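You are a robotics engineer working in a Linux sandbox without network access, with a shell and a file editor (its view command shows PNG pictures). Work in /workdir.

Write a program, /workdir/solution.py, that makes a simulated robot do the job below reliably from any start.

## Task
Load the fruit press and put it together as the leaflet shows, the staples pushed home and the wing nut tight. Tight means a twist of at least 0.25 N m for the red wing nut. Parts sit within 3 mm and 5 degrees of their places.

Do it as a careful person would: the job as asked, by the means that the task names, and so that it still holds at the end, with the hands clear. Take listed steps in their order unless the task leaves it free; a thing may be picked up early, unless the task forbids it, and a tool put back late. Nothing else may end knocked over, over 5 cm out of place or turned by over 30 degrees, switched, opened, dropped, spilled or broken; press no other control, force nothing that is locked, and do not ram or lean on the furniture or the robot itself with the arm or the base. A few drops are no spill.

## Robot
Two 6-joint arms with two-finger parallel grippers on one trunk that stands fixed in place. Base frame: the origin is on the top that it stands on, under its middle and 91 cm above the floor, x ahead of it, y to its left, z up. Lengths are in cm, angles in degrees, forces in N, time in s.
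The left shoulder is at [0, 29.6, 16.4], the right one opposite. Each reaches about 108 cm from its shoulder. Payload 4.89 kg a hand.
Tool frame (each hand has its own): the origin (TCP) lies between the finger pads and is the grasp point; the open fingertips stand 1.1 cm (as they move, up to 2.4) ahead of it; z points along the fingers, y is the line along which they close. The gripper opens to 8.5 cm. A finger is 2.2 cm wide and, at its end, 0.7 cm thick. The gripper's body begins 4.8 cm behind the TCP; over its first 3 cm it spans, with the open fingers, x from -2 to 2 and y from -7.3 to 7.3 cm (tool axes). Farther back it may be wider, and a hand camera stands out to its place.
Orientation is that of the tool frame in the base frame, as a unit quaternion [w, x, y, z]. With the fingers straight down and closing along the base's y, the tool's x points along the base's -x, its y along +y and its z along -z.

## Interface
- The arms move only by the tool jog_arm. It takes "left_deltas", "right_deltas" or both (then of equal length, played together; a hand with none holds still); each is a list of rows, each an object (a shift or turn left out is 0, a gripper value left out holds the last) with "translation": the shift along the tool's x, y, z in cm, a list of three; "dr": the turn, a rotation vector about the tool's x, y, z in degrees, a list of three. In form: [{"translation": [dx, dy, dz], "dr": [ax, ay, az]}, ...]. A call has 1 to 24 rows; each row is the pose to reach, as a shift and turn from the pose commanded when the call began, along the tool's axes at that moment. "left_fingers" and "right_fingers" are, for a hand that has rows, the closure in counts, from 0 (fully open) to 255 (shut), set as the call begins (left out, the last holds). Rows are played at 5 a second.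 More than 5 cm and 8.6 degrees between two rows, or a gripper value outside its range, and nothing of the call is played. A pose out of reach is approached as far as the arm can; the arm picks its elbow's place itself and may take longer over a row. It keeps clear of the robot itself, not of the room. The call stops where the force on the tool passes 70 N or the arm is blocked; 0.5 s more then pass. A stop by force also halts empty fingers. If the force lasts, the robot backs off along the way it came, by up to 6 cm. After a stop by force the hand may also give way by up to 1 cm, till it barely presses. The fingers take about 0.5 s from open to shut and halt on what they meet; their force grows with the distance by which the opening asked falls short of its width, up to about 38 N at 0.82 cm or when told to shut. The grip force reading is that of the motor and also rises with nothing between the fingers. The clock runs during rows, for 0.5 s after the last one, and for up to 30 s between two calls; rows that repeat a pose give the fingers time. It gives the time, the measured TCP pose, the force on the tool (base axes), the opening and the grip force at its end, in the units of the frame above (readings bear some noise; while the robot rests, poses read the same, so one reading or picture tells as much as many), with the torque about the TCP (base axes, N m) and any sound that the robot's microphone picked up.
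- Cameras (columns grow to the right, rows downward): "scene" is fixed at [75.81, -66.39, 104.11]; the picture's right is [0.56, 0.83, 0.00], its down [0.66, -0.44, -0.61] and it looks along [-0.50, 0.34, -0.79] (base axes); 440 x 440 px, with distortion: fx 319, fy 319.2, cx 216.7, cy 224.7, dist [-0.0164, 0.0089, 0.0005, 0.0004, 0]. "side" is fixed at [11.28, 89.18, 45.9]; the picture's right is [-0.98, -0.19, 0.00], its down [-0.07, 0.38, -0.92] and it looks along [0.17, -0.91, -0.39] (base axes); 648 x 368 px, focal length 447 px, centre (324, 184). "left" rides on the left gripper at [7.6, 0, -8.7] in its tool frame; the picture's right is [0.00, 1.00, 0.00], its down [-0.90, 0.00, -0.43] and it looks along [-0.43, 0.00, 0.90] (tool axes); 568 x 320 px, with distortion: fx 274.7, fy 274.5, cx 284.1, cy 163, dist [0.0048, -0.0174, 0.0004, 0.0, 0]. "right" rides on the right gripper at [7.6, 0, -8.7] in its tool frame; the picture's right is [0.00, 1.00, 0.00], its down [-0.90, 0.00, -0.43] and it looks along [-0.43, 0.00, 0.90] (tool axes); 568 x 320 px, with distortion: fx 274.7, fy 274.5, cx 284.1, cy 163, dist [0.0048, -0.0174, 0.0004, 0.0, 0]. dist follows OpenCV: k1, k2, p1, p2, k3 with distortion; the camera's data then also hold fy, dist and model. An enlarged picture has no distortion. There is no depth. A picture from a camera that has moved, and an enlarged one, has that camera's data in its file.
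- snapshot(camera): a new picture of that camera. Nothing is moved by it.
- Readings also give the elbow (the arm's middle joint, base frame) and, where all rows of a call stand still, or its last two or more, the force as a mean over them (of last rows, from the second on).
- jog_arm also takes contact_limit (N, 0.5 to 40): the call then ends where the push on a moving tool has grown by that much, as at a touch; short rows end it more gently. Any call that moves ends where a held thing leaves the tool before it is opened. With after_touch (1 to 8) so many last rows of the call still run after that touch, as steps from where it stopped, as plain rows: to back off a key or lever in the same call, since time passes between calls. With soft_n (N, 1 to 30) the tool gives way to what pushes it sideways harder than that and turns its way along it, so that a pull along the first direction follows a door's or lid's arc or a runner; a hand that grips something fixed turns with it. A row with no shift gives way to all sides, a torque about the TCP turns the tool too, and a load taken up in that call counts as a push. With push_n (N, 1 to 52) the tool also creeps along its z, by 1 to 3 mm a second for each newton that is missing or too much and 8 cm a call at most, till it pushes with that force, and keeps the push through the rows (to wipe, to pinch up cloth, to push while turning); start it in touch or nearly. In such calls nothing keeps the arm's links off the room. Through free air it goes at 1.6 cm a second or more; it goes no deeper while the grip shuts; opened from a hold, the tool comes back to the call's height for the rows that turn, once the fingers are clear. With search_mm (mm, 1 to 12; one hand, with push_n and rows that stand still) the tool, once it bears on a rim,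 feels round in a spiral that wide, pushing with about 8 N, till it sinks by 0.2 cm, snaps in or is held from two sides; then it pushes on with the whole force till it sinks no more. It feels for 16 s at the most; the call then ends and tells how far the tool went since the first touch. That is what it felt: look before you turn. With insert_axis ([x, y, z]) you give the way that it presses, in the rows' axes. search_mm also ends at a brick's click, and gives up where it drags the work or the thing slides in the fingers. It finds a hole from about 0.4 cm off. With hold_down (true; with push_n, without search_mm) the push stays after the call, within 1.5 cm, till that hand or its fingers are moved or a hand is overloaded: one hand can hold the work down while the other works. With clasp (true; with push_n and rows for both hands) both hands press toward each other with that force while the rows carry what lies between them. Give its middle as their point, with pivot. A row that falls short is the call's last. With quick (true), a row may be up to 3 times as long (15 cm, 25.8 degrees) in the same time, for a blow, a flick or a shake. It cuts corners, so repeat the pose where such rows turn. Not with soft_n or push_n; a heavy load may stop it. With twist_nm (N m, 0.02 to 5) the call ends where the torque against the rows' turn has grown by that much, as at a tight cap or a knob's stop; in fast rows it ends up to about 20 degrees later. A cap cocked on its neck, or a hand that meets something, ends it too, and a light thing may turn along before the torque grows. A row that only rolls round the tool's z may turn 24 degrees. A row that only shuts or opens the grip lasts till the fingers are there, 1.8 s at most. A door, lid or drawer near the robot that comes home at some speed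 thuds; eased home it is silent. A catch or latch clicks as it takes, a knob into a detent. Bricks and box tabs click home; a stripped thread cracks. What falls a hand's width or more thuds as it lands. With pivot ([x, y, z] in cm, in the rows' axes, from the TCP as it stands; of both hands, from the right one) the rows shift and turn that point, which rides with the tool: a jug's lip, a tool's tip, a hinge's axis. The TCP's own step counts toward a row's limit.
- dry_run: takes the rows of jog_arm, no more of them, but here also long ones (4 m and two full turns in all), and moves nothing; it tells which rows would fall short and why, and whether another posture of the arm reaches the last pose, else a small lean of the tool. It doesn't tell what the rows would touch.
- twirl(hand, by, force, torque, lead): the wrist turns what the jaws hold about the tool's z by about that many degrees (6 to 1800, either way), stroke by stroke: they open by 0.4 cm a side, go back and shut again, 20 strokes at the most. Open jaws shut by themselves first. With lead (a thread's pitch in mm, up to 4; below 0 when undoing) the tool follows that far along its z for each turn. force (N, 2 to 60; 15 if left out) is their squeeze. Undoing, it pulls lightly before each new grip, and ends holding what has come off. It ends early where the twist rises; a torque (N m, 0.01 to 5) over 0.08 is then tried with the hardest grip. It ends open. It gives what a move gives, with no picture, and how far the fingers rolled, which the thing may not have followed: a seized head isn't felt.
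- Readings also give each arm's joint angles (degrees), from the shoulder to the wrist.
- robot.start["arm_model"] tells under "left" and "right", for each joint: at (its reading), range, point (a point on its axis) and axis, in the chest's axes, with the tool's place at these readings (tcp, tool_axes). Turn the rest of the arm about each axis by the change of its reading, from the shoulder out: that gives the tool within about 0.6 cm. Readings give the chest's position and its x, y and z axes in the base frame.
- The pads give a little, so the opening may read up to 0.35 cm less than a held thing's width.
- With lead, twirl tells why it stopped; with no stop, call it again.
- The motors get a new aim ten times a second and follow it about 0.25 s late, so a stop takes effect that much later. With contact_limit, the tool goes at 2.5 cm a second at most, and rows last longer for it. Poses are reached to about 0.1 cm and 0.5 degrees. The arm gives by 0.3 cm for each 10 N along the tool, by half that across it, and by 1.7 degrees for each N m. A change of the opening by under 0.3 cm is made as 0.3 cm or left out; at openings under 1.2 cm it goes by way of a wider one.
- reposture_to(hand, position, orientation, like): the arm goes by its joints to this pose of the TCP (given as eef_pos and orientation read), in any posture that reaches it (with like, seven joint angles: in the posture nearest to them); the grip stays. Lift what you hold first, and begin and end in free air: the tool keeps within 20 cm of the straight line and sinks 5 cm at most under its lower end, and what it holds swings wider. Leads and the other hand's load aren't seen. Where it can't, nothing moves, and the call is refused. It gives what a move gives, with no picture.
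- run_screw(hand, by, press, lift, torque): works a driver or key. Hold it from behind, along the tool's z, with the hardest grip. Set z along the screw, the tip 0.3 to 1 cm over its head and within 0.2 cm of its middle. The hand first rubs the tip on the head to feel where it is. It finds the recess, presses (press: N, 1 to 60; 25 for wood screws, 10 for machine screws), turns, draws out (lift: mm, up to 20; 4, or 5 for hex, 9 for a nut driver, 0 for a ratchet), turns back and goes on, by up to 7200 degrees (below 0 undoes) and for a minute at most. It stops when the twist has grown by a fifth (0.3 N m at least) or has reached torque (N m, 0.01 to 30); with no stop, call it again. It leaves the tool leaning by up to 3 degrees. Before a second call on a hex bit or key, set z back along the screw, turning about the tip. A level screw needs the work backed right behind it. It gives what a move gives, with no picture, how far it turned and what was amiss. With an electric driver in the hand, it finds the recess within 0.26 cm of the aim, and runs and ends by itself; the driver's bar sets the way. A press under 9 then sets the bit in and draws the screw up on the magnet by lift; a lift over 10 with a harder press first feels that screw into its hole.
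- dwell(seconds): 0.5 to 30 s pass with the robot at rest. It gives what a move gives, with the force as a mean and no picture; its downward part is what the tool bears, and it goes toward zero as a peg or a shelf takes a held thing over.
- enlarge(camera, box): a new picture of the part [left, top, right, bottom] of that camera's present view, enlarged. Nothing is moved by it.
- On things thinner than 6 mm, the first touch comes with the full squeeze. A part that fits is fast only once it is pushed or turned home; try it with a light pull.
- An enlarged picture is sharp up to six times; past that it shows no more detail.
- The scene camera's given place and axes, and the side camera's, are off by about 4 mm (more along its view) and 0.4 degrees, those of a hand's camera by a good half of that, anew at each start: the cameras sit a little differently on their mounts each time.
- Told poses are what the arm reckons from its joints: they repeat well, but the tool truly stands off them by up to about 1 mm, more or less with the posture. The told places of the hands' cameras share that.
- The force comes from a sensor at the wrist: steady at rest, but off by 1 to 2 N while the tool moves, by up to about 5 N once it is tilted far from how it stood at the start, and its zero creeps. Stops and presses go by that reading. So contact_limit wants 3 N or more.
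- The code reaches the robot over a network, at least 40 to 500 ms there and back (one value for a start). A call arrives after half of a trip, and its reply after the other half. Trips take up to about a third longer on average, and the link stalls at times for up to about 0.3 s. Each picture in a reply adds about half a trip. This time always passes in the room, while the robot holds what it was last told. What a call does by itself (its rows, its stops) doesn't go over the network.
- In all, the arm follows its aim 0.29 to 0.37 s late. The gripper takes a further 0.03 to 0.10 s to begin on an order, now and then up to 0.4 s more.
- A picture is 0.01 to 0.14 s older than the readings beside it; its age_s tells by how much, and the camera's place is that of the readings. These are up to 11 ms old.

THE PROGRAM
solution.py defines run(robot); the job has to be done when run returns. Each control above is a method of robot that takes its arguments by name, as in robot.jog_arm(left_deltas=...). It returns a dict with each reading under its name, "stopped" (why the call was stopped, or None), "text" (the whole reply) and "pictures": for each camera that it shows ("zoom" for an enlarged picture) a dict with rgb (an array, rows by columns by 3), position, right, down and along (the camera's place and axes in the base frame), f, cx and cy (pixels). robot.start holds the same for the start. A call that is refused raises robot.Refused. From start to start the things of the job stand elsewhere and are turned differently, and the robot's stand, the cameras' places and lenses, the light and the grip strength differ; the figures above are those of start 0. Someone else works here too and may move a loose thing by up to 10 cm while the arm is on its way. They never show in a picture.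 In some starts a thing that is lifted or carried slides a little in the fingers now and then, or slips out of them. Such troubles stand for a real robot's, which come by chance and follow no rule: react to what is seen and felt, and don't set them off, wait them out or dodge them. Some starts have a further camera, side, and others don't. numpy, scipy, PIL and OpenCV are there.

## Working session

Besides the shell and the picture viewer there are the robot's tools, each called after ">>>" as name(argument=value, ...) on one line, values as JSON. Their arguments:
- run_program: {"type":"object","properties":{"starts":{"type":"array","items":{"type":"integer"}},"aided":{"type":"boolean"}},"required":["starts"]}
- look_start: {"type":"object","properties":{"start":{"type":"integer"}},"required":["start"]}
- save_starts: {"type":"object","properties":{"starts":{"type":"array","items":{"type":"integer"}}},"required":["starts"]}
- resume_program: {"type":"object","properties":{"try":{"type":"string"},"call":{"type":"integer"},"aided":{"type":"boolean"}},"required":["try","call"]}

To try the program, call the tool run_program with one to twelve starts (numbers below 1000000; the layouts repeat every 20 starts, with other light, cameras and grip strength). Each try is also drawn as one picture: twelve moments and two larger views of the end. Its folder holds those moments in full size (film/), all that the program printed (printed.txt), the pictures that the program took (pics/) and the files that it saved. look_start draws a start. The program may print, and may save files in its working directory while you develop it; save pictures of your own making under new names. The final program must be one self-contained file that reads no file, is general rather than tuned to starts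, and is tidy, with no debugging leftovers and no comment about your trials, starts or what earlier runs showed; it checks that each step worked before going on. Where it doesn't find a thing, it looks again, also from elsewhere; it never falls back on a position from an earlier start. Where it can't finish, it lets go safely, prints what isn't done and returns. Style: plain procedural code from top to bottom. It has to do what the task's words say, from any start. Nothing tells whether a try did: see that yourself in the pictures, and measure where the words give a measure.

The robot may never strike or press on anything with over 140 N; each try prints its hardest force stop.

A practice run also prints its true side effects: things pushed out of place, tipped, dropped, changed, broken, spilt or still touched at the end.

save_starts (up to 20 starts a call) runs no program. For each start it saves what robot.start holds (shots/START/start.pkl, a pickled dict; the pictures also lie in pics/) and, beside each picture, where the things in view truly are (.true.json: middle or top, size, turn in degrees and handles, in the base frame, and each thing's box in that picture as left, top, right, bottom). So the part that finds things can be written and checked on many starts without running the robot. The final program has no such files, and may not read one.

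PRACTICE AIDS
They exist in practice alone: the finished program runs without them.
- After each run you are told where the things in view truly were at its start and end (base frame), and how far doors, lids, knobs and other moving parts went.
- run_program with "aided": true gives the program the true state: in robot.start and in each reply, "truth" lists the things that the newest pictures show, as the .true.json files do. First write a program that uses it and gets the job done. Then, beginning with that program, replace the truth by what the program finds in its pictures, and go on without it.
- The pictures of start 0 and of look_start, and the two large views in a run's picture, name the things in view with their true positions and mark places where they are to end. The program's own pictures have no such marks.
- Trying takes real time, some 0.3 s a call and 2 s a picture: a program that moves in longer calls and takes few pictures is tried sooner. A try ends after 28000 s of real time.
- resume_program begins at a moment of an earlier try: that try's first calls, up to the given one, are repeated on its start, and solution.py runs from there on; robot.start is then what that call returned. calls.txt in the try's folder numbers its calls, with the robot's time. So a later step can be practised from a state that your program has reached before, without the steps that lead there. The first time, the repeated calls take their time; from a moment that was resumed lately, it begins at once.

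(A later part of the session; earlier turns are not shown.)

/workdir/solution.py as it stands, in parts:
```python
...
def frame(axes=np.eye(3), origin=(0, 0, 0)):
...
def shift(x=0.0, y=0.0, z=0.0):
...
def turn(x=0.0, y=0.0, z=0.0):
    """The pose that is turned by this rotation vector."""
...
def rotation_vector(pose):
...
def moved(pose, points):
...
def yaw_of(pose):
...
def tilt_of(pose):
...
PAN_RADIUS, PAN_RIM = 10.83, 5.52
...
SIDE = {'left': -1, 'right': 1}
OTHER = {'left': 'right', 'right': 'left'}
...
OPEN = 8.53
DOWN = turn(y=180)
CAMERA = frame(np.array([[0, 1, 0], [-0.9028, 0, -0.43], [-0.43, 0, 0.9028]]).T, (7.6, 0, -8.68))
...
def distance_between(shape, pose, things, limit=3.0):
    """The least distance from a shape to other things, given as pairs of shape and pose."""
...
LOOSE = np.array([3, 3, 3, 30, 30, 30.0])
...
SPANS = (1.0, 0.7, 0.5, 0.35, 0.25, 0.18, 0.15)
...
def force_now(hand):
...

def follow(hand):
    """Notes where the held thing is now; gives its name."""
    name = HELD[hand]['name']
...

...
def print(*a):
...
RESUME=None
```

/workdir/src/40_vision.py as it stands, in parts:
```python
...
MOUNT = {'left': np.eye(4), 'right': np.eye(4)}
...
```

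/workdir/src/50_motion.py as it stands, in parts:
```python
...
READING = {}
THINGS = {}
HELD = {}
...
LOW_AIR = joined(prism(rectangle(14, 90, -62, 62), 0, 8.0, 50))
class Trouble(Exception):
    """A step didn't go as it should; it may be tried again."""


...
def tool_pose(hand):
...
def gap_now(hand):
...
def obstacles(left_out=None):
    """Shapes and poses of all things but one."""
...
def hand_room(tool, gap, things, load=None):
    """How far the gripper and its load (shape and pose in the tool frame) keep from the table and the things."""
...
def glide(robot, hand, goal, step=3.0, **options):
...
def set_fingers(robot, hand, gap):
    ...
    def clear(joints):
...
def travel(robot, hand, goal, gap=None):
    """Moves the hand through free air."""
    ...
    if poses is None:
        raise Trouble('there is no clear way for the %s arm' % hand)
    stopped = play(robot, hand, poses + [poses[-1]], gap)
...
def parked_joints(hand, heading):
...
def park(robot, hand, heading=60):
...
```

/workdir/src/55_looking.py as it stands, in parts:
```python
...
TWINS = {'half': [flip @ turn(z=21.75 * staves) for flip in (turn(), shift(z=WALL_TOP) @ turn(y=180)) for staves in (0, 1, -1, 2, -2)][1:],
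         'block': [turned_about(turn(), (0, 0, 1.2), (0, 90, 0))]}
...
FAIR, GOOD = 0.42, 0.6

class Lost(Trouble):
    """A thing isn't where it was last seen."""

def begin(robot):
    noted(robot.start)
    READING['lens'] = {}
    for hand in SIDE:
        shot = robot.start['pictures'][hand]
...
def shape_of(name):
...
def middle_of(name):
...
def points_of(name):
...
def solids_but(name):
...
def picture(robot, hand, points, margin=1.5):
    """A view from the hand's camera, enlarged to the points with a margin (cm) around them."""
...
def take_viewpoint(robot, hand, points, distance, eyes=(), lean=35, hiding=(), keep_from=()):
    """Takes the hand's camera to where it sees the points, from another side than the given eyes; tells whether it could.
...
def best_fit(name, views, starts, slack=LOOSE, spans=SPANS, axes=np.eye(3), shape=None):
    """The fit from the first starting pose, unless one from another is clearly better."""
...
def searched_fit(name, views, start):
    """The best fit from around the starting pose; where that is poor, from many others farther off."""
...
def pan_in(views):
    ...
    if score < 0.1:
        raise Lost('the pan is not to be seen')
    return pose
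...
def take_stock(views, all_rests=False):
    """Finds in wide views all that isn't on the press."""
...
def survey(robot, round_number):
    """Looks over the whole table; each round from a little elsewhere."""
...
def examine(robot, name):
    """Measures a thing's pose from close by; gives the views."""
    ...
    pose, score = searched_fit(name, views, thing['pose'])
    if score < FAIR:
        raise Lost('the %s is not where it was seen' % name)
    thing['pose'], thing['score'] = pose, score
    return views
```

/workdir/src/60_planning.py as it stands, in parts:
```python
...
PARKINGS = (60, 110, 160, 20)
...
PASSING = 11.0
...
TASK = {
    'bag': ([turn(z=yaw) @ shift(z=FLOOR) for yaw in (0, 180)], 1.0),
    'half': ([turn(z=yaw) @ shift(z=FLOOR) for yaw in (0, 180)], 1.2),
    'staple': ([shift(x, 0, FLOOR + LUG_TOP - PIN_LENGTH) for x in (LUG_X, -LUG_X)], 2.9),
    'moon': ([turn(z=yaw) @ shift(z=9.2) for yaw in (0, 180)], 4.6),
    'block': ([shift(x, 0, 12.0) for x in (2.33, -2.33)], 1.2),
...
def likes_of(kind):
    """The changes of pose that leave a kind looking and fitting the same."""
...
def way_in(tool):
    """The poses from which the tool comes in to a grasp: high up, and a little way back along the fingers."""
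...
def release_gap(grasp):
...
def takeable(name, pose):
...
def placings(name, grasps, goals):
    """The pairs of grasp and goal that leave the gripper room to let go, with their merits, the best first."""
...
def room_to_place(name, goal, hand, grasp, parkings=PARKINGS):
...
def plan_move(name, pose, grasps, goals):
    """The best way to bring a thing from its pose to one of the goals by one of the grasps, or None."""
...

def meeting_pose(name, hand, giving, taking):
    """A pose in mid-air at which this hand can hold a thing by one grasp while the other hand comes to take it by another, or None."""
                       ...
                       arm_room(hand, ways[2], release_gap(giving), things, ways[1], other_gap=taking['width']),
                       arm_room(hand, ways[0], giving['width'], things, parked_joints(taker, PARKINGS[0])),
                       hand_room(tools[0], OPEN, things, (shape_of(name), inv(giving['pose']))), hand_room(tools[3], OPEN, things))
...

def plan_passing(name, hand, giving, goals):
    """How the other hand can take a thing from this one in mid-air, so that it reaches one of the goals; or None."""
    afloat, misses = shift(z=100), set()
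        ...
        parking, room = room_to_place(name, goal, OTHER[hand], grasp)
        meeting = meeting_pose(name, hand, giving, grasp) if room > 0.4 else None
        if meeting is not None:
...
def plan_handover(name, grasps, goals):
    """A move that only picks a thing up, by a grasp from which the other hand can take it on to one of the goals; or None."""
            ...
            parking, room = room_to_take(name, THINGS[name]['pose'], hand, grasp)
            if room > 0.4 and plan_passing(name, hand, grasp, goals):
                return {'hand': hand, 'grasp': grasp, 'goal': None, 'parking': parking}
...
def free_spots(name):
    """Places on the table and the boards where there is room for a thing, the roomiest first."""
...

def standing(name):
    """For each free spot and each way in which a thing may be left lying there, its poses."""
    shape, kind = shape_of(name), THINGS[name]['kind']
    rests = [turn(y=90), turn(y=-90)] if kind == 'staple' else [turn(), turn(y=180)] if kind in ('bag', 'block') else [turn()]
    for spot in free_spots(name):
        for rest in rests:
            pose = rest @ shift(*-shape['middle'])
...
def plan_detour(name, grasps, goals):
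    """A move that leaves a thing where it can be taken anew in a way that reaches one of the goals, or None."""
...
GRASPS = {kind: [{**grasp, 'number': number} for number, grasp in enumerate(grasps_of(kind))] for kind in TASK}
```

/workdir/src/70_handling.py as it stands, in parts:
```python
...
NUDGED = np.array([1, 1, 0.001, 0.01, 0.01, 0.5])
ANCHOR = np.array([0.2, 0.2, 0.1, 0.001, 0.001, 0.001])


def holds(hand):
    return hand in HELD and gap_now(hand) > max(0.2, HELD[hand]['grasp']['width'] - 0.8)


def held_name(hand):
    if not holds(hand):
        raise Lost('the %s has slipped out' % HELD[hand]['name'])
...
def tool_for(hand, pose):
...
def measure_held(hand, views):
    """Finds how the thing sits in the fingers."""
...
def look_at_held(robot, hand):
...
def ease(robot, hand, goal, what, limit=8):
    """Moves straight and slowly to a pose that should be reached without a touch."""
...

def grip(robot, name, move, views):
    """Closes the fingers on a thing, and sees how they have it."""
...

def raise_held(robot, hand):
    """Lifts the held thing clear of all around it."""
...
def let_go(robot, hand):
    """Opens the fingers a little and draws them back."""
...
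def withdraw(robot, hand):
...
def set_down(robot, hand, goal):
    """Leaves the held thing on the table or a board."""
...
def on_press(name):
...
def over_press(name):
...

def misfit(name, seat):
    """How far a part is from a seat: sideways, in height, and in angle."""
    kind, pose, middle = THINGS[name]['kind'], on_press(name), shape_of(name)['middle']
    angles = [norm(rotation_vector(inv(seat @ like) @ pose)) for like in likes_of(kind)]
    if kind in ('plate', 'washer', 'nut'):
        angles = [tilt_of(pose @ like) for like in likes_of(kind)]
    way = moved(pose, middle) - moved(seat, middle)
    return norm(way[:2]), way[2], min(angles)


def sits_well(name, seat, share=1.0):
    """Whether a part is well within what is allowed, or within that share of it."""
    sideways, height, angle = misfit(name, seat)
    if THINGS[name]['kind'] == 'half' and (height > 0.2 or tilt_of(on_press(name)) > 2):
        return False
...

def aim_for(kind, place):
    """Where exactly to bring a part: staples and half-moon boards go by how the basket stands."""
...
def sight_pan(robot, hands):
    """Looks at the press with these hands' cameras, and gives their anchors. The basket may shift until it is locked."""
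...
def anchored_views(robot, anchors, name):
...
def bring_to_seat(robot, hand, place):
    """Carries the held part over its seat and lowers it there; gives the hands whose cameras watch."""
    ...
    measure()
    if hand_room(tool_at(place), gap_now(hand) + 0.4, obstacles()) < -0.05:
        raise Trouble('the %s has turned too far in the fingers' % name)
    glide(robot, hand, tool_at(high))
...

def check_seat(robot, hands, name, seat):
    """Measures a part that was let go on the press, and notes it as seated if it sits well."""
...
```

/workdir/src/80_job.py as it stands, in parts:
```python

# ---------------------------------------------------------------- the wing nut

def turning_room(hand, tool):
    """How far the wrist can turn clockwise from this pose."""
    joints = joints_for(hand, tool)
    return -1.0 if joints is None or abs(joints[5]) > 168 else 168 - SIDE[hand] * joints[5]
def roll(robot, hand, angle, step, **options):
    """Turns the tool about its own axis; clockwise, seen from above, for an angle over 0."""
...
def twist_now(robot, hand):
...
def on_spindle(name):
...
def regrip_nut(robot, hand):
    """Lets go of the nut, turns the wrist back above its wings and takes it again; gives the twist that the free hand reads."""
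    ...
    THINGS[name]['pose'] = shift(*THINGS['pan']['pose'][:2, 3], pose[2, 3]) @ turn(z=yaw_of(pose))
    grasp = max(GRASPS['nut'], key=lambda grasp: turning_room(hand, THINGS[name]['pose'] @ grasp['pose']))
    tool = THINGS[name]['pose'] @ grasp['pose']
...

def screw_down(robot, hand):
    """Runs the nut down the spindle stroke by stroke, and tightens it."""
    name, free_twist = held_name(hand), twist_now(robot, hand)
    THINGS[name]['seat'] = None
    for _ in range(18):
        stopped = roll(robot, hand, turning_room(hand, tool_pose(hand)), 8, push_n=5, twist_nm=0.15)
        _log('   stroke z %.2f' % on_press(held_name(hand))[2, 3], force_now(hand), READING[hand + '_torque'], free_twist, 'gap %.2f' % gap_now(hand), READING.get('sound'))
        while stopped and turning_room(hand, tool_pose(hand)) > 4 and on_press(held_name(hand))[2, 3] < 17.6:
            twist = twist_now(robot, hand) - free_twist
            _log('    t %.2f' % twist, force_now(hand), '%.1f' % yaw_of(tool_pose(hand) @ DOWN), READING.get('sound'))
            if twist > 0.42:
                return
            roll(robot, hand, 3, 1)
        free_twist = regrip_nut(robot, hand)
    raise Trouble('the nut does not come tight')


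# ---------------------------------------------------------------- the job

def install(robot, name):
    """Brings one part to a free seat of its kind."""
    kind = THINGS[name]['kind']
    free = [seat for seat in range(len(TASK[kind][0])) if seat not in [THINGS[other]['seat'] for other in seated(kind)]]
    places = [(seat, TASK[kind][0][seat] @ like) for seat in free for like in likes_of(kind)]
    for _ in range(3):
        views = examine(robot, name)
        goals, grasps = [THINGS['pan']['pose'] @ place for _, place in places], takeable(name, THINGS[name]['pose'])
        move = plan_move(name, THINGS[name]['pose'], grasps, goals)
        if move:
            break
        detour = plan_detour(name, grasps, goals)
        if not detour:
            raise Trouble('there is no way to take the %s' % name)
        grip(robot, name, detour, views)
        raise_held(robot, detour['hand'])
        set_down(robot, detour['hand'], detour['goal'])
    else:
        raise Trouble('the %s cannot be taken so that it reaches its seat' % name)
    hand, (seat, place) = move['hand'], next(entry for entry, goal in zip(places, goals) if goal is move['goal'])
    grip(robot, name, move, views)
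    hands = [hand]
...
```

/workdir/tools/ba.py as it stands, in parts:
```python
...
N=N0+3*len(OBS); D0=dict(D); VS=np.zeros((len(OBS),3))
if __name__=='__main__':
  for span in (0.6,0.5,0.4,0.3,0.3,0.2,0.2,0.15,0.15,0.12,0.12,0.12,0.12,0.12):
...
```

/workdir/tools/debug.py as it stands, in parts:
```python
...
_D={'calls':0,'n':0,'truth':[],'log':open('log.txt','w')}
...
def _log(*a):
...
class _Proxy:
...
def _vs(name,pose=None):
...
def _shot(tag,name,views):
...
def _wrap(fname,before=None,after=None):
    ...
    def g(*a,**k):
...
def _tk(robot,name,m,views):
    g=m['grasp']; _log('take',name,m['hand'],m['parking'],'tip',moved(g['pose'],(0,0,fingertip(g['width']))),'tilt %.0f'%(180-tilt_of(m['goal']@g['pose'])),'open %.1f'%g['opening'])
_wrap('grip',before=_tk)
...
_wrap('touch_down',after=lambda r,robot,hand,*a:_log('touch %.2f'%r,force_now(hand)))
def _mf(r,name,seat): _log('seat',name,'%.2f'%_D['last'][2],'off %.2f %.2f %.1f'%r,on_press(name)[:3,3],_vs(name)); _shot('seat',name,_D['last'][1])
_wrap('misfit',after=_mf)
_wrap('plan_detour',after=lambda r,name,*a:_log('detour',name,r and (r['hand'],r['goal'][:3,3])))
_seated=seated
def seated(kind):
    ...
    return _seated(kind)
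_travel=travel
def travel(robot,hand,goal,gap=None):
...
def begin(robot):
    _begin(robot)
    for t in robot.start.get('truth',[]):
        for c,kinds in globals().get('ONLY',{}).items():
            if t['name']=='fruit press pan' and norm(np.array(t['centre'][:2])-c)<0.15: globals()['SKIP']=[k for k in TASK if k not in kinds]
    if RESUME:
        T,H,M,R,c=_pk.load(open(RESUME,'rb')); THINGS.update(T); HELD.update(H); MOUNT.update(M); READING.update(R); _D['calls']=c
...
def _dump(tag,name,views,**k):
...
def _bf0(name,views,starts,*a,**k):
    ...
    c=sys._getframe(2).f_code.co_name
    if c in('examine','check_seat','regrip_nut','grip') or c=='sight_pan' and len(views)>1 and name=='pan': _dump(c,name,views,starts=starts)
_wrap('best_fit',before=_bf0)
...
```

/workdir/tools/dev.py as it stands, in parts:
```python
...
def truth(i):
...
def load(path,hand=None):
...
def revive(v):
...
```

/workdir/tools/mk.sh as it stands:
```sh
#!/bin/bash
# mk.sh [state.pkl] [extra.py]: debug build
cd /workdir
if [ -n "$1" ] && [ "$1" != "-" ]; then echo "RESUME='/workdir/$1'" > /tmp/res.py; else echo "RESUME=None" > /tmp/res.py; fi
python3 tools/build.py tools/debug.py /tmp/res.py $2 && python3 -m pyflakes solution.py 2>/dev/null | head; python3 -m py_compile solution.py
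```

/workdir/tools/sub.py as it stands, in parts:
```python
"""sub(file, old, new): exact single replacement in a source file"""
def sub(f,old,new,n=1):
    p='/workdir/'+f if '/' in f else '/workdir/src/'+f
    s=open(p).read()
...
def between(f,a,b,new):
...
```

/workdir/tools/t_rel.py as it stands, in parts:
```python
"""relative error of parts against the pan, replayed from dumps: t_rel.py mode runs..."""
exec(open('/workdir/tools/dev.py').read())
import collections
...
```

```bash
cd /workdir; cat > /tmp/e4.py <<'E'
import sys; sys.path.insert(0,'/workdir/tools')
from sub import *
# planner: the taker waits where it was parked
sub('60_planning.py',"def meeting_pose(name, hand, giving, taking):","def meeting_pose(name, hand, giving, taking, waiting):")
sub('60_planning.py',"things, parked_joints(taker, PARKINGS[0])),","things, parked_joints(taker, waiting)),")
sub('60_planning.py',"def plan_passing(name, hand, giving, goals):","def plan_passing(name, hand, giving, goals, waiting):")
sub('60_planning.py',"meeting_pose(name, hand, giving, grasp) if","meeting_pose(name, hand, giving, grasp, waiting) if")
sub('60_planning.py',"plan_passing(name, hand, grasp, goals):","plan_passing(name, hand, grasp, goals, parking):")
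sub('60_planning.py','''"""How the other hand can take a thing from this one in mid-air, so that it reaches one of the goals; or None."""''','''"""How the other hand, parked at waiting, can take a thing from this one in mid-air so that it reaches one of the goals; or None."""''')
# exceptions
sub('50_motion.py','''    """A step didn't go as it should; it may be tried again."""
''','''    """A step didn't go as it should; it may be tried again after a new look round."""


class Setback(Trouble):
    """A step has to be done again, but all is known."""
''')
between('55_looking.py','class Lost(','def begin','')
for f in ('55_looking.py','70_handling.py','80_job.py'): sub(f,'raise Lost(','raise Trouble(',0)
sub('55_looking.py',"""    if score < FAIR:
        raise Trouble('the %s is not where it was seen' % name)""","""    if score < FAIR:
        thing.pop('seat', None)
        raise Trouble('the %s is not where it was seen' % name)""")
sub('55_looking.py',"    READING['lens'] = {}\n","    READING.update(lens={}, tried=[])\n")
sub('70_handling.py',"obstacles()) < -0.05:\n        raise Trouble(","obstacles(name)) < -0.05:\n        raise Setback(")
between('70_handling.py','def grip(','def raise_held','''def close_on(robot, hand, name, grasp, origin):
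    """Shuts the fingers on a thing; opens them again unless they meet it as they should."""
    thing = THINGS[name]
    miss = abs(set_fingers(robot, hand, 0) - grasp['width'])
    if miss > (0.11 if thing['kind'] == 'block' else 0.6):
        set_fingers(robot, hand, grasp['opening'])
        if miss < 0.3:
            thing.update(pose=thing['pose'] @ TWINS['block'][0], felt=True)
            raise Setback('the %s lies on another side than it seemed' % name)
        raise Trouble('the fingers did not close on the %s as they should' % name)
    HELD[hand] = {'name': name, 'grasp': grasp, 'pose': inv(tool_pose(hand)) @ thing['pose'], 'origin': origin}


def grip(robot, name, move, views):
    """Takes hold of a thing where it lies, and sees how the fingers have it."""
    hand, grasp, thing = move['hand'], move['grasp'], THINGS[name]
    READING['tried'].append((thing['kind'], grasp['number']))
    park(robot, OTHER[hand], move['parking'])
    travel(robot, hand, way_in(thing['pose'] @ grasp['pose'])[0], grasp['opening'])
    view = picture(robot, hand, points_of(name))
    if best_fit(name, [view], [thing['pose']], 0.1 * LOOSE, SPANS[2:])[1] < 0.5 * thing['score']:
        READING['tried'].pop()
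        raise Trouble('the %s has been moved' % name)
    thing['pose'] = best_fit(name, views + [view], [thing['pose']], spans=SPANS[3:])[0]
    tool = thing['pose'] @ grasp['pose']
    ease(robot, hand, way_in(tool)[1], 'above the ' + name)
    ease(robot, hand, tool, 'on its way to the ' + name)
    close_on(robot, hand, name, grasp, thing['pose'])
    try:
        look_at_held(robot, hand)
    except Trouble:
        del HELD[hand]
        set_fingers(robot, hand, grasp['opening'])
        raise
    READING['tried'].pop()


def hand_over(robot, hand, goals, waiting):
    """Passes the held thing to the other hand in mid-air; gives the move by which that hand brings it to one of the goals."""
    name, taker, held = held_name(hand), OTHER[hand], HELD[hand]
    move = plan_passing(name, hand, {**held['grasp'], 'pose': inv(held['pose'])}, goals, waiting)
    if not move:
        raise Setback('the other hand cannot take the %s over' % name)
    grasp, thing = move['grasp'], THINGS[name]
    travel(robot, hand, tool_for(hand, move['meeting']))
    look_at_held(robot, hand)
    travel(robot, taker, thing['pose'] @ grasp['pose'] @ shift(z=-PASSING), grasp['opening'])
    views = [picture(robot, which, points_of(held_name(hand))) for which in (hand, taker)]
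    measure_held(hand, views)
    thing['pose'] = pose = best_fit(name, views[1:], [thing['pose']], 0.04 * LOOSE, SPANS[2:])[0]
    leaving = taker
    try:
        ease(robot, taker, pose @ grasp['pose'], 'on its way to the ' + name)
        close_on(robot, taker, name, grasp, held['origin'])
        HELD[taker]['pose'], leaving = inv(tool_pose(taker)) @ pose, hand
        del HELD[hand]
        set_fingers(robot, hand, release_gap(held['grasp']) + 0.3)
    finally:
        glide(robot, leaving, tool_pose(leaving) @ shift(z=-PASSING), 1.5)
    look_at_held(robot, taker)
    park(robot, hand, move['parking'])
    return move


''')
between('70_handling.py','def misfit(','def aim_for','''def misfit(name, seat):
    """How far a part is from a seat: sideways, in height, in its turn and in its lean."""
    kind, pose, middle = THINGS[name]['kind'], on_press(name), shape_of(name)['middle']
    vector = min((rotation_vector(pose @ inv(seat @ like)) for like in likes_of(kind)), key=norm)
    way = moved(pose, middle) - moved(seat, middle)
    return np.array([norm(way[:2]), abs(way[2]), abs(vector[2]), norm(vector[:2])])


def sits_well(name, seat, share=1.0):
    """Whether a part is as near to a seat as it should be; with a share, that much nearer sideways and in its turn."""
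    return (misfit(name, seat) < np.array(LIMITS[THINGS[name]['kind']]) * (share, 1, share, 1)).all()


''')
sub('70_handling.py','''ANCHOR = np.array([0.2, 0.2, 0.1, 0.001, 0.001, 0.001])
''','''ANCHOR = np.array([0.2, 0.2, 0.1, 0.001, 0.001, 0.001])

# How far a seated part may seem off: sideways, in height, in its turn and in its lean. The spindle centres the last three.
LIMITS = {'bag': (0.22, 0.3, 3, 3.5), 'half': (0.24, 0.24, 3, 2), 'staple': (0.28, 0.3, 4.3, 6), 'moon': (0.24, 0.3, 3.5, 3),
          'block': (0.22, 0.3, 3, 3.5), 'plate': (0.5, 0.3, 90, 4), 'washer': (0.5, 0.35, 90, 7), 'nut': (0.5, 0.35, 90, 6)}
''')
between('70_handling.py','def check_seat(',None,'''def check_seat(robot, anchors, name):
    """Measures a part that lies on the press, and notes it as seated if it sits well."""
    thing, seats = THINGS[name], TASK[THINGS[name]['kind']][0]
    thing['seat'] = None
    pose, score = searched_fit(name, anchored_views(robot, anchors, name), thing['pose'])
    if score < FAIR:
        raise Setback('the %s is not to be seen on its seat' % name)
    thing.update(pose=pose, score=score)
    seat = min(range(len(seats)), key=lambda seat: misfit(name, seats[seat])[0])
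    if not sits_well(name, seats[seat]):
        raise Setback('the %s does not sit well' % name)
    thing['seat'] = seat
''')
sub('80_job.py',"    grasp = max(GRASPS['nut'], key=lambda grasp: turning_room","    upright = [grasp for grasp in GRASPS['nut'] if grasp['pose'][2, 2] < -0.99]\n    grasp = max(upright, key=lambda grasp: turning_room")
between('80_job.py','def screw_down(',None,'''def screw_down(robot, hand):
    """Runs the nut down the spindle stroke by stroke, and tightens it in small steps."""
    name, free_twist, twists = held_name(hand), twist_now(robot, hand), []
    THINGS[name]['seat'] = None
    for _ in range(18):
        stopped = roll(robot, hand, turning_room(hand, tool_pose(hand)), 8, push_n=5, twist_nm=0.15)
        while stopped and turning_room(hand, tool_pose(hand)) > 4 and on_press(held_name(hand))[2, 3] < 17.6:
            twists.append(twist_now(robot, hand) - free_twist)
            if twists[-1] > 1.6 * TIGHT or (np.array(twists) > 1.1 * TIGHT).sum() > 16:
                return
            roll(robot, hand, 2, 0.7)
        free_twist = regrip_nut(robot, hand)
    raise Trouble('the nut does not come tight')


# ---------------------------------------------------------------- the job

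def install(robot, name):
    """Brings one part to a free seat of its kind."""
    kind = THINGS[name]['kind']
    taken = [THINGS[other]['seat'] for other in seated(kind)]
    places = [seat @ like for number, seat in enumerate(TASK[kind][0]) if number not in taken for like in likes_of(kind)]
    for last_chance in (False, False, True):
        views = examine(robot, name)
        goals, grasps = [THINGS['pan']['pose'] @ place for place in places], takeable(name, THINGS[name]['pose'])
        move = plan_move(name, THINGS[name]['pose'], grasps, goals)
        detour = not move and not last_chance and plan_detour(name, grasps, goals)
        if not detour:
            break
        grip(robot, name, detour, views)
        raise_held(robot, detour['hand'])
        set_down(robot, detour['hand'], detour['goal'])
    move = move or plan_handover(name, grasps, goals)
    if not move:
        raise Trouble('there is no way to take the %s' % name)
    grip(robot, name, move, views)
    hands = [move['hand']]
    if kind != 'nut' or not on_spindle(name):
        raise_held(robot, move['hand'])
        if move['goal'] is None:
            move = hand_over(robot, move['hand'], goals, move['parking'])
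        hands = bring_to_seat(robot, move['hand'], next(place for place, goal in zip(places, goals) if goal is move['goal']))
    if kind == 'nut':
        screw_down(robot, move['hand'])
    let_go(robot, move['hand'])
    THINGS[name]['seat'] = None
    check_seat(robot, sight_pan(robot, hands), name)


def put_aside(robot, hand):
    """Leaves the held thing where it was taken or at a free spot; the nut stays on the spindle."""
    name = held_name(hand)
    if THINGS[name]['kind'] == 'nut' and on_spindle(name):
        THINGS[name]['seat'] = None
        return let_go(robot, hand)
    raise_held(robot, hand)
    origin, holding = HELD[hand]['origin'], {**HELD[hand]['grasp'], 'pose': inv(HELD[hand]['pose']), 'merit': 0}
    choices = [[origin]] if norm(origin[:2, 3] - THINGS['pan']['pose'][:2, 3]) > PAN_RADIUS else []
    for goals in choices + list(standing(name)) + list(standing(name, [frame(THINGS[name]['pose'][:3, :3])])):
        for _, grasp, goal in placings(name, [holding], goals):
            parking, room = room_to_place(name, goal, hand, grasp)
            if room > 0.2:
                park(robot, OTHER[hand], parking)
                return set_down(robot, hand, goal)
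    raise Trouble('there is no place to put the %s down' % name)


def note_fall(name):
    """Expects a thing that has slipped out to lie below where it was."""
    thing, others = THINGS[name], obstacles(name)
    while points_of(name)[:, 2].min() > 0.2 and distance_between(shape_of(name), thing['pose'], others) > -0.1:
        thing['pose'] = shift(z=-0.2) @ thing['pose']
    thing.pop('felt', None)
    if over_press(name):
        thing['seat'] = None


def free_hands(robot):
    """Puts aside what is still held and takes both hands up and out."""
    for hand in list(HELD):
        if holds(hand):
            put_aside(robot, hand)
        else:
            note_fall(HELD.pop(hand)['name'])
    for hand in SIDE:
        if hand_room(tool_pose(hand), gap_now(hand), obstacles() + [(LOW_AIR, np.eye(4))]) < 1.5:
            set_fingers(robot, hand, min(gap_now(hand) + 0.6, OPEN))
            withdraw(robot, hand)


def next_kind():
    return next((kind for kind, (seats, _) in TASK.items() if len(seated(kind)) < len(seats)), None)


def check_top(robot):
    """Measures again the parts that were seated last."""
    for name in next((seated(kind) for kind in list(TASK)[-2::-1] if seated(kind)), []):
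        hands = []
        for hand in SIDE:
            eyes = [(tool_pose(other) @ CAMERA)[:3, 3] for other in hands]
            hands += [hand] * take_viewpoint(robot, hand, points_of(name), 32, eyes, 45, solids_but(name))
        check_seat(robot, sight_pan(robot, hands), name)


def build(robot):
    """Works through the leaflet, until all is seated or one kind of part has given too much trouble."""
    troubles, stale = [], True
    while next_kind() and troubles.count(next_kind()) < 7:
        kind = next_kind()
        try:
            free_hands(robot)
            if stale:
                survey(robot, len(troubles))
                stale = False
                check_top(robot)
            loose = [name for name, thing in THINGS.items() if thing['kind'] == kind and name not in seated(kind)]
            loose = [name for name in loose if 'seat' in THINGS[name]] or sorted(loose, key=lambda name: -THINGS[name]['score'])
            if not loose:
                raise Trouble('a %s is not to be seen' % kind)
            install(robot, loose[troubles.count(kind) // 2 % len(loose)])
        except (Trouble, robot.Refused) as trouble:
            print(trouble)
            troubles.append(kind)
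            stale = stale or not isinstance(trouble, Setback)


def stand_back(robot):
    """Lets go of what is still held and takes both arms away from the work."""
    for _ in range(3):
        try:
            free_hands(robot)
            for hand in sorted(SIDE, key=lambda hand: -tool_pose(hand)[2, 3]):
                park(robot, hand)
            return
        except (Trouble, robot.Refused) as trouble:
            print(trouble)


def run(robot):
    begin(robot)
    build(robot)
    stand_back(robot)
    undone = [kind for kind, (seats, _) in TASK.items() if len(seated(kind)) < len(seats)]
    print('not done: ' + ', '.join(undone) if undone else 'the press is put together')
''')
sub('80_job.py',"""# ---------------------------------------------------------------- the wing nut
""","""# ---------------------------------------------------------------- the wing nut

TIGHT = 0.25

""")
sub('60_planning.py','''def standing(name):
    """For each free spot and each way in which a thing may be left lying there, its poses."""
    shape, kind = shape_of(name), THINGS[name]['kind']
    rests = [turn(y=90), turn(y=-90)] if kind == 'staple' else [turn(), turn(y=180)] if kind in ('bag', 'block') else [turn()]
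    for spot in free_spots(name):
        for rest in rests:''','''def standing(name, rests=()):
    """For each free spot and each way in which a thing may be left lying there, its poses."""
    shape, kind = shape_of(name), THINGS[name]['kind']
    usual = [turn(y=90), turn(y=-90)] if kind == 'staple' else [turn(), turn(y=180)] if kind in ('bag', 'block') else [turn()]
    for spot in free_spots(name):
        for rest in rests or usual:''')
sub('70_handling.py',"        follow(hand)\n","        held_name(hand)\n",0) if "follow(" in open('/workdir/src/70_handling.py').read() else None
E
python3 /tmp/e4.py; python3 tools/build.py; python3 -m pyflakes solution.py; grep -n "follow\|Lost\|BACK" src/*.py
```

```text
python3.13: No module named pyflakes
```

```bash
cd /workdir; cat > tools/names.py <<'E'
"""undefined and unused globals of solution.py"""
import dis, builtins, types, ast
src=open('/workdir/solution.py').read(); code=compile(src,'solution.py','exec')
defined={i.argval for i in dis.get_instructions(code) if i.opname in('STORE_NAME','STORE_GLOBAL')}; used=set()
def walk(c):
    for i in dis.get_instructions(c):
        if i.opname in('LOAD_GLOBAL','LOAD_NAME'):
            used.add(i.argval)
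            if i.argval not in defined and not hasattr(builtins,i.argval): print('undefined',i.argval,c.co_name)
    for k in c.co_consts:
        if isinstance(k,types.CodeType): walk(k)
walk(code); u=sorted(n for n in defined-used-{'run','__doc__'} if n[0]!='_')
if u: print('unused',u)
E
python3 tools/names.py; python3 - <<'E'
import sys; sys.path.insert(0,'/workdir/tools')
from sub import *
sub('tools/mk.sh','python3 -m pyflakes solution.py 2>/dev/null | head; python3 -m py_compile solution.py','python3 tools/names.py')
sub('tools/debug.py',"'off %.2f %.2f %.1f'%r,on_press(name)[:3,3],_vs(name)); _shot('seat',name,_D['last'][1])\n_wrap('misfit',after=_mf)","'ok' if r else 'BAD','off',misfit(name,seat),on_press(name)[:3,3],_vs(name)); _shot('seat',name,_D['last'][1])\n_wrap('sits_well',after=_mf)")
sub('tools/debug.py',"def _mf(r,name,seat):","def _mf(r,name,seat,*a):")
between('tools/debug.py',"_seated=seated","_travel=travel","""_survey,_check_top=survey,check_top
def survey(robot,n):
    if not(RESUME and n==0): _survey(robot,n)
def check_top(robot):
    if not(RESUME and _D.setdefault('tops',0)==0): _check_top(robot)
    _D['tops']=1
_wrap('twist_now',after=lambda r,robot,hand:_log('twist %.2f z %.2f yaw %.0f'%(r,on_press('nut')[2,3],yaw_of(tool_pose(hand)@DOWN)),force_now(hand),READING.get('sound') or ''))
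_wrap('plan_passing',after=lambda r,name,hand,g,*a:_log('passing',name,hand,g['number'],r and (r['grasp']['number'],moved(r['meeting'],shape_of(name)['middle']),(r['meeting']@g['pose'])[:3,2],(r['meeting']@r['grasp']['pose'])[:3,2])))
_wrap('note_fall',after=lambda r,name:_log('fall',name,_vs(name)))
""")
between('tools/debug.py',"    for t in robot.start.get('truth',[]):","    if RESUME:","")
sub('tools/debug.py',"'tilt %.0f'%(180-tilt_of(m['goal']@g['pose']))","'no %d tilt %.0f'%(g['number'],180-tilt_of(THINGS[name]['pose']@g['pose']))")
sub('tools/debug.py',"if c in('examine','check_seat','regrip_nut','grip') or c=='sight_pan' and len(views)>1 and name=='pan': _dump(c,name,views,starts=starts)","if c in('examine','check_seat','regrip_nut','grip'): _dump(c,name,views,starts=starts if isinstance(starts,list) else [starts])\n_wrap('anchors_in',before=lambda views:_dump('sight_pan','pan',views))")
E
cat tools/t_stock.py; ls runs/*/survey*.pkl | tr '\n' ' '
```

```text
unused ['UPRIGHT', 'force_now']
exec(open('/workdir/tools/dev.py').read())
from multiprocessing import Pool
cv2.setNumThreads(1)
def one(s):
    MOUNT.update(left=np.eye(4),right=np.eye(4)); THINGS.clear()
    V,Z=survey_views(s); T=truth(s); t0=time.time()
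    P=pan_in(V); THINGS['pan']={'kind':'pan','pose':P}
    for _ in range(2): set_pan(fitted(SHAPES['pan'],THINGS['pan']['pose'],V+Z,slack=LEVEL,calibrate=True)[0])
    take_stock(V); out=[]
    for t in T:
        k=t['kind']; m=lambda n: middle_of(n) if k!='pan' else moved(THINGS[n]['pose'],(0,-1.25,9.5))
        c=[(norm(m(n)-t['centre']),n) for n in THINGS if THINGS[n]['kind']==k]
        d,n=min(c) if c else (99,None)
        if d>0.45: out.append('%s %.1f(%.2f)'%(k,d,THINGS[n].get('score',0) if n else 0))
    return '%2d %.0fs '%(s,time.time()-t0)+' | '.join(out)+'  min %s'%str(min((round(float(t['score']),2),n) for n,t in THINGS.items() if 'score' in t))
with Pool(2) as p: print('\n'.join(p.map(one,STARTS)))
runs/008_start0/survey40.pkl runs/008_start0/survey66.pkl runs/009_start21/survey35.pkl runs/009_start21/survey59.pkl runs/009_start22/survey35.pkl runs/009_start22/survey59.pkl runs/009_start32/survey35.pkl runs/009_start32/survey61.pkl runs/010_start20/survey35.pkl runs/010_start20/survey58.pkl runs/010_start23/survey180.pkl runs/010_start23/survey253.pkl runs/010_start23/survey288.pkl runs/010_start23/survey34.pkl runs/010_start23/survey57.pkl runs/010_start26/survey35.pkl runs/010_start26/survey59.pkl runs/010_start31/survey304.pkl runs/010_start31/survey35.pkl runs/010_start31/survey59.pkl runs/011_start20/survey188.pkl runs/011_start20/survey35.pkl runs/011_start20/survey59.pkl runs/011_start24/survey34.pkl runs/011_start24/survey56.pkl runs/011_start26/survey34.pkl runs/011_start26/survey59.pkl runs/011_start31/survey34.pkl runs/011_start31/survey492.pkl runs/011_start31/survey59.pkl runs/011_start37/survey35.pkl runs/011_start37/survey58.pkl runs/011_start39/survey34.pkl runs/011_start39/survey59.pkl 
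```

```bash
cd /workdir; sed -i '/^UPRIGHT = /d' src/40_vision.py; cat > tools/t_stock.py <<'E'
"""t_stock.py [all] [filter]: take_stock on the saved first surveys"""
exec(open('/workdir/tools/dev.py').read())
from multiprocessing import Pool
cv2.setNumThreads(1)
if os.path.exists('/tmp/variant2.py'): exec(open('/tmp/variant2.py').read())
def files():
    out=[]
    for r in sorted(glob.glob('/workdir/runs/*')):
        f=sorted(glob.glob(r+'/survey*.pkl'),key=lambda f:int(f.split('survey')[-1][:-4]))
        if len(f)>1 and int(f[1].split('survey')[-1][:-4])<75: out.append(f[1])
    return [f for f in out if len(sys.argv)<3 or any(x in f for x in sys.argv[2:])]
def loadsurvey(f):
    V,T,M,_=pickle.load(open(f,'rb')); THINGS.clear(); THINGS['pan']=T['pan']; MOUNT.update(M)
    return [revive(v) for v in V],truth(int(f.split('start')[1].split('/')[0]))
def one(f):
    V,T=loadsurvey(f); t0=time.time()
    take_stock(V,sys.argv[1]=='all'); out=[]; sc={}
    for t in T:
        k=t['kind']
        if k=='pan': continue
        c=[(norm(middle_of(n)-t['centre']),n) for n in THINGS if THINGS[n]['kind']==k]
        d,n=min(c) if c else (99,None)
        s=THINGS[n]['score'] if n else 0
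        dt=abs(tilt_of(THINGS[n]['pose'])-t['tilt']) if n else 0
        if d>0.5 or dt>12 and k!='block': out.append('%s %.1f/%d(%.2f)'%(k,d,dt,s))
        else: sc[k]=min(sc.get(k,1),s)
    return '%s %2.0fs '%(f.split('/')[-2].replace('start',''),time.time()-t0)+' '.join('%s%02d'%(k[:2],100*sc.get(k,0)) for k in list(TASK)+['leaflet'])+' B%s '%[int(100*t['score']) for t in THINGS.values() if t['kind']=='board']+' | '.join(out)
if __name__=='__main__':
    with Pool(2) as p: print('\n'.join(p.map(one,files(),1)))
E
rm -f /tmp/variant2.py; export OMP_NUM_THREADS=1 OPENBLAS_NUM_THREADS=1; time python3 tools/t_stock.py first
```

```text
008_0 15s ba36 ha35 st31 mo41 bl49 pl48 wa43 nu40 le26 B[43, 43] half 1.4/0(0.29)
009_21 16s ba42 ha35 st44 mo46 bl46 pl53 wa49 nu48 le00 B[50, 48] half 1.4/0(0.30) | leaflet 62.3/0(0.47)
009_22 17s ba35 ha36 st21 mo41 bl38 pl45 wa48 nu40 le00 B[49, 36] leaflet 62.1/0(0.49)
009_32 18s ba24 ha31 st21 mo39 bl37 pl60 wa56 nu52 le34 B[56, 36] 
010_20 19s ba44 ha27 st23 mo39 bl39 pl55 wa50 nu53 le00 B[50, 47] leaflet 63.7/0(0.45)
010_23 19s ba43 ha00 st00 mo47 bl58 pl60 wa50 nu55 le00 B[47, 17] half 11.0/73(0.12) | staple 39.3/3(0.17) | block 25.8/0(0.59) | half 8.5/80(0.12) | staple 41.8/3(0.17) | leaflet 49.0/0(0.20)
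010_26 20s ba44 ha37 st30 mo30 bl51 pl46 wa45 nu39 le25 B[50, 40] 
010_31 19s ba49 ha33 st35 mo42 bl42 pl50 wa42 nu43 le36 B[50, 39] 
011_20 20s ba45 ha27 st25 mo39 bl42 pl55 wa51 nu51 le00 B[50, 46] leaflet 63.6/0(0.43)
011_24 20s ba40 ha29 st21 mo34 bl35 pl52 wa53 nu45 le25 B[47, 46] 
011_26 18s ba44 ha40 st31 mo30 bl50 pl46 wa43 nu39 le26 B[48, 39] half 1.3/0(0.37)
011_31 19s ba44 ha35 st35 mo41 bl43 pl50 wa40 nu44 le34 B[51, 39] 
011_37 18s ba54 ha31 st29 mo44 bl44 pl50 wa47 nu51 le26 B[53, 46] 
011_39 18s ba53 ha25 st32 mo50 bl36 pl58 wa56 nu52 le00 B[50, 48] leaflet 63.2/0(0.37)
real	2m8.989s
user	4m11.734s
sys	0m2.261s
```

```bash
cd /workdir; ls; wc -l src/* tools/*; ls runs shots 2>/dev/null
```

```text
__pycache__
pics
runs
shots
solution.py
src
start0
tools
v
    56 src/10_geometry.py
   166 src/20_shapes.py
   120 src/30_robot.py
   162 src/40_vision.py
   123 src/45_finding.py
   194 src/50_motion.py
   274 src/55_looking.py
   289 src/60_planning.py
   303 src/70_handling.py
   193 src/80_job.py
    73 tools/ba.py
     3 tools/build.py
   114 tools/debug.py
    56 tools/dev.py
     0 tools/dims.json
     6 tools/j.py
    24 tools/kin_test.py
     3 tools/lg.sh
    46 tools/lib0.py
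    79 tools/lib1.py
    10 tools/measure.py
     5 tools/mk.sh
    15 tools/mont.py
    13 tools/names.py
     4 tools/show.py
    10 tools/sub.py
    36 tools/t_rel.py
    12 tools/t_rel_sum.py
    29 tools/t_stock.py
  2418 total
runs:
002_start0
003_start0
004_start0
005_start0
006_start0
006_start1
006_start10
006_start12
006_start13
006_start14
006_start3
006_start4
006_start5
006_start6
006_start8
006_start9
007_start11
007_start4
008_start0
009_start21
009_start22
009_start32
010_start20
010_start23
010_start26
010_start31
011_start20
011_start24
011_start26
011_start31
011_start37
011_start39

shots:
0
1
10
11
12
13
14
15
16
17
18
19
2
3
4
5
6
7
8
9
```

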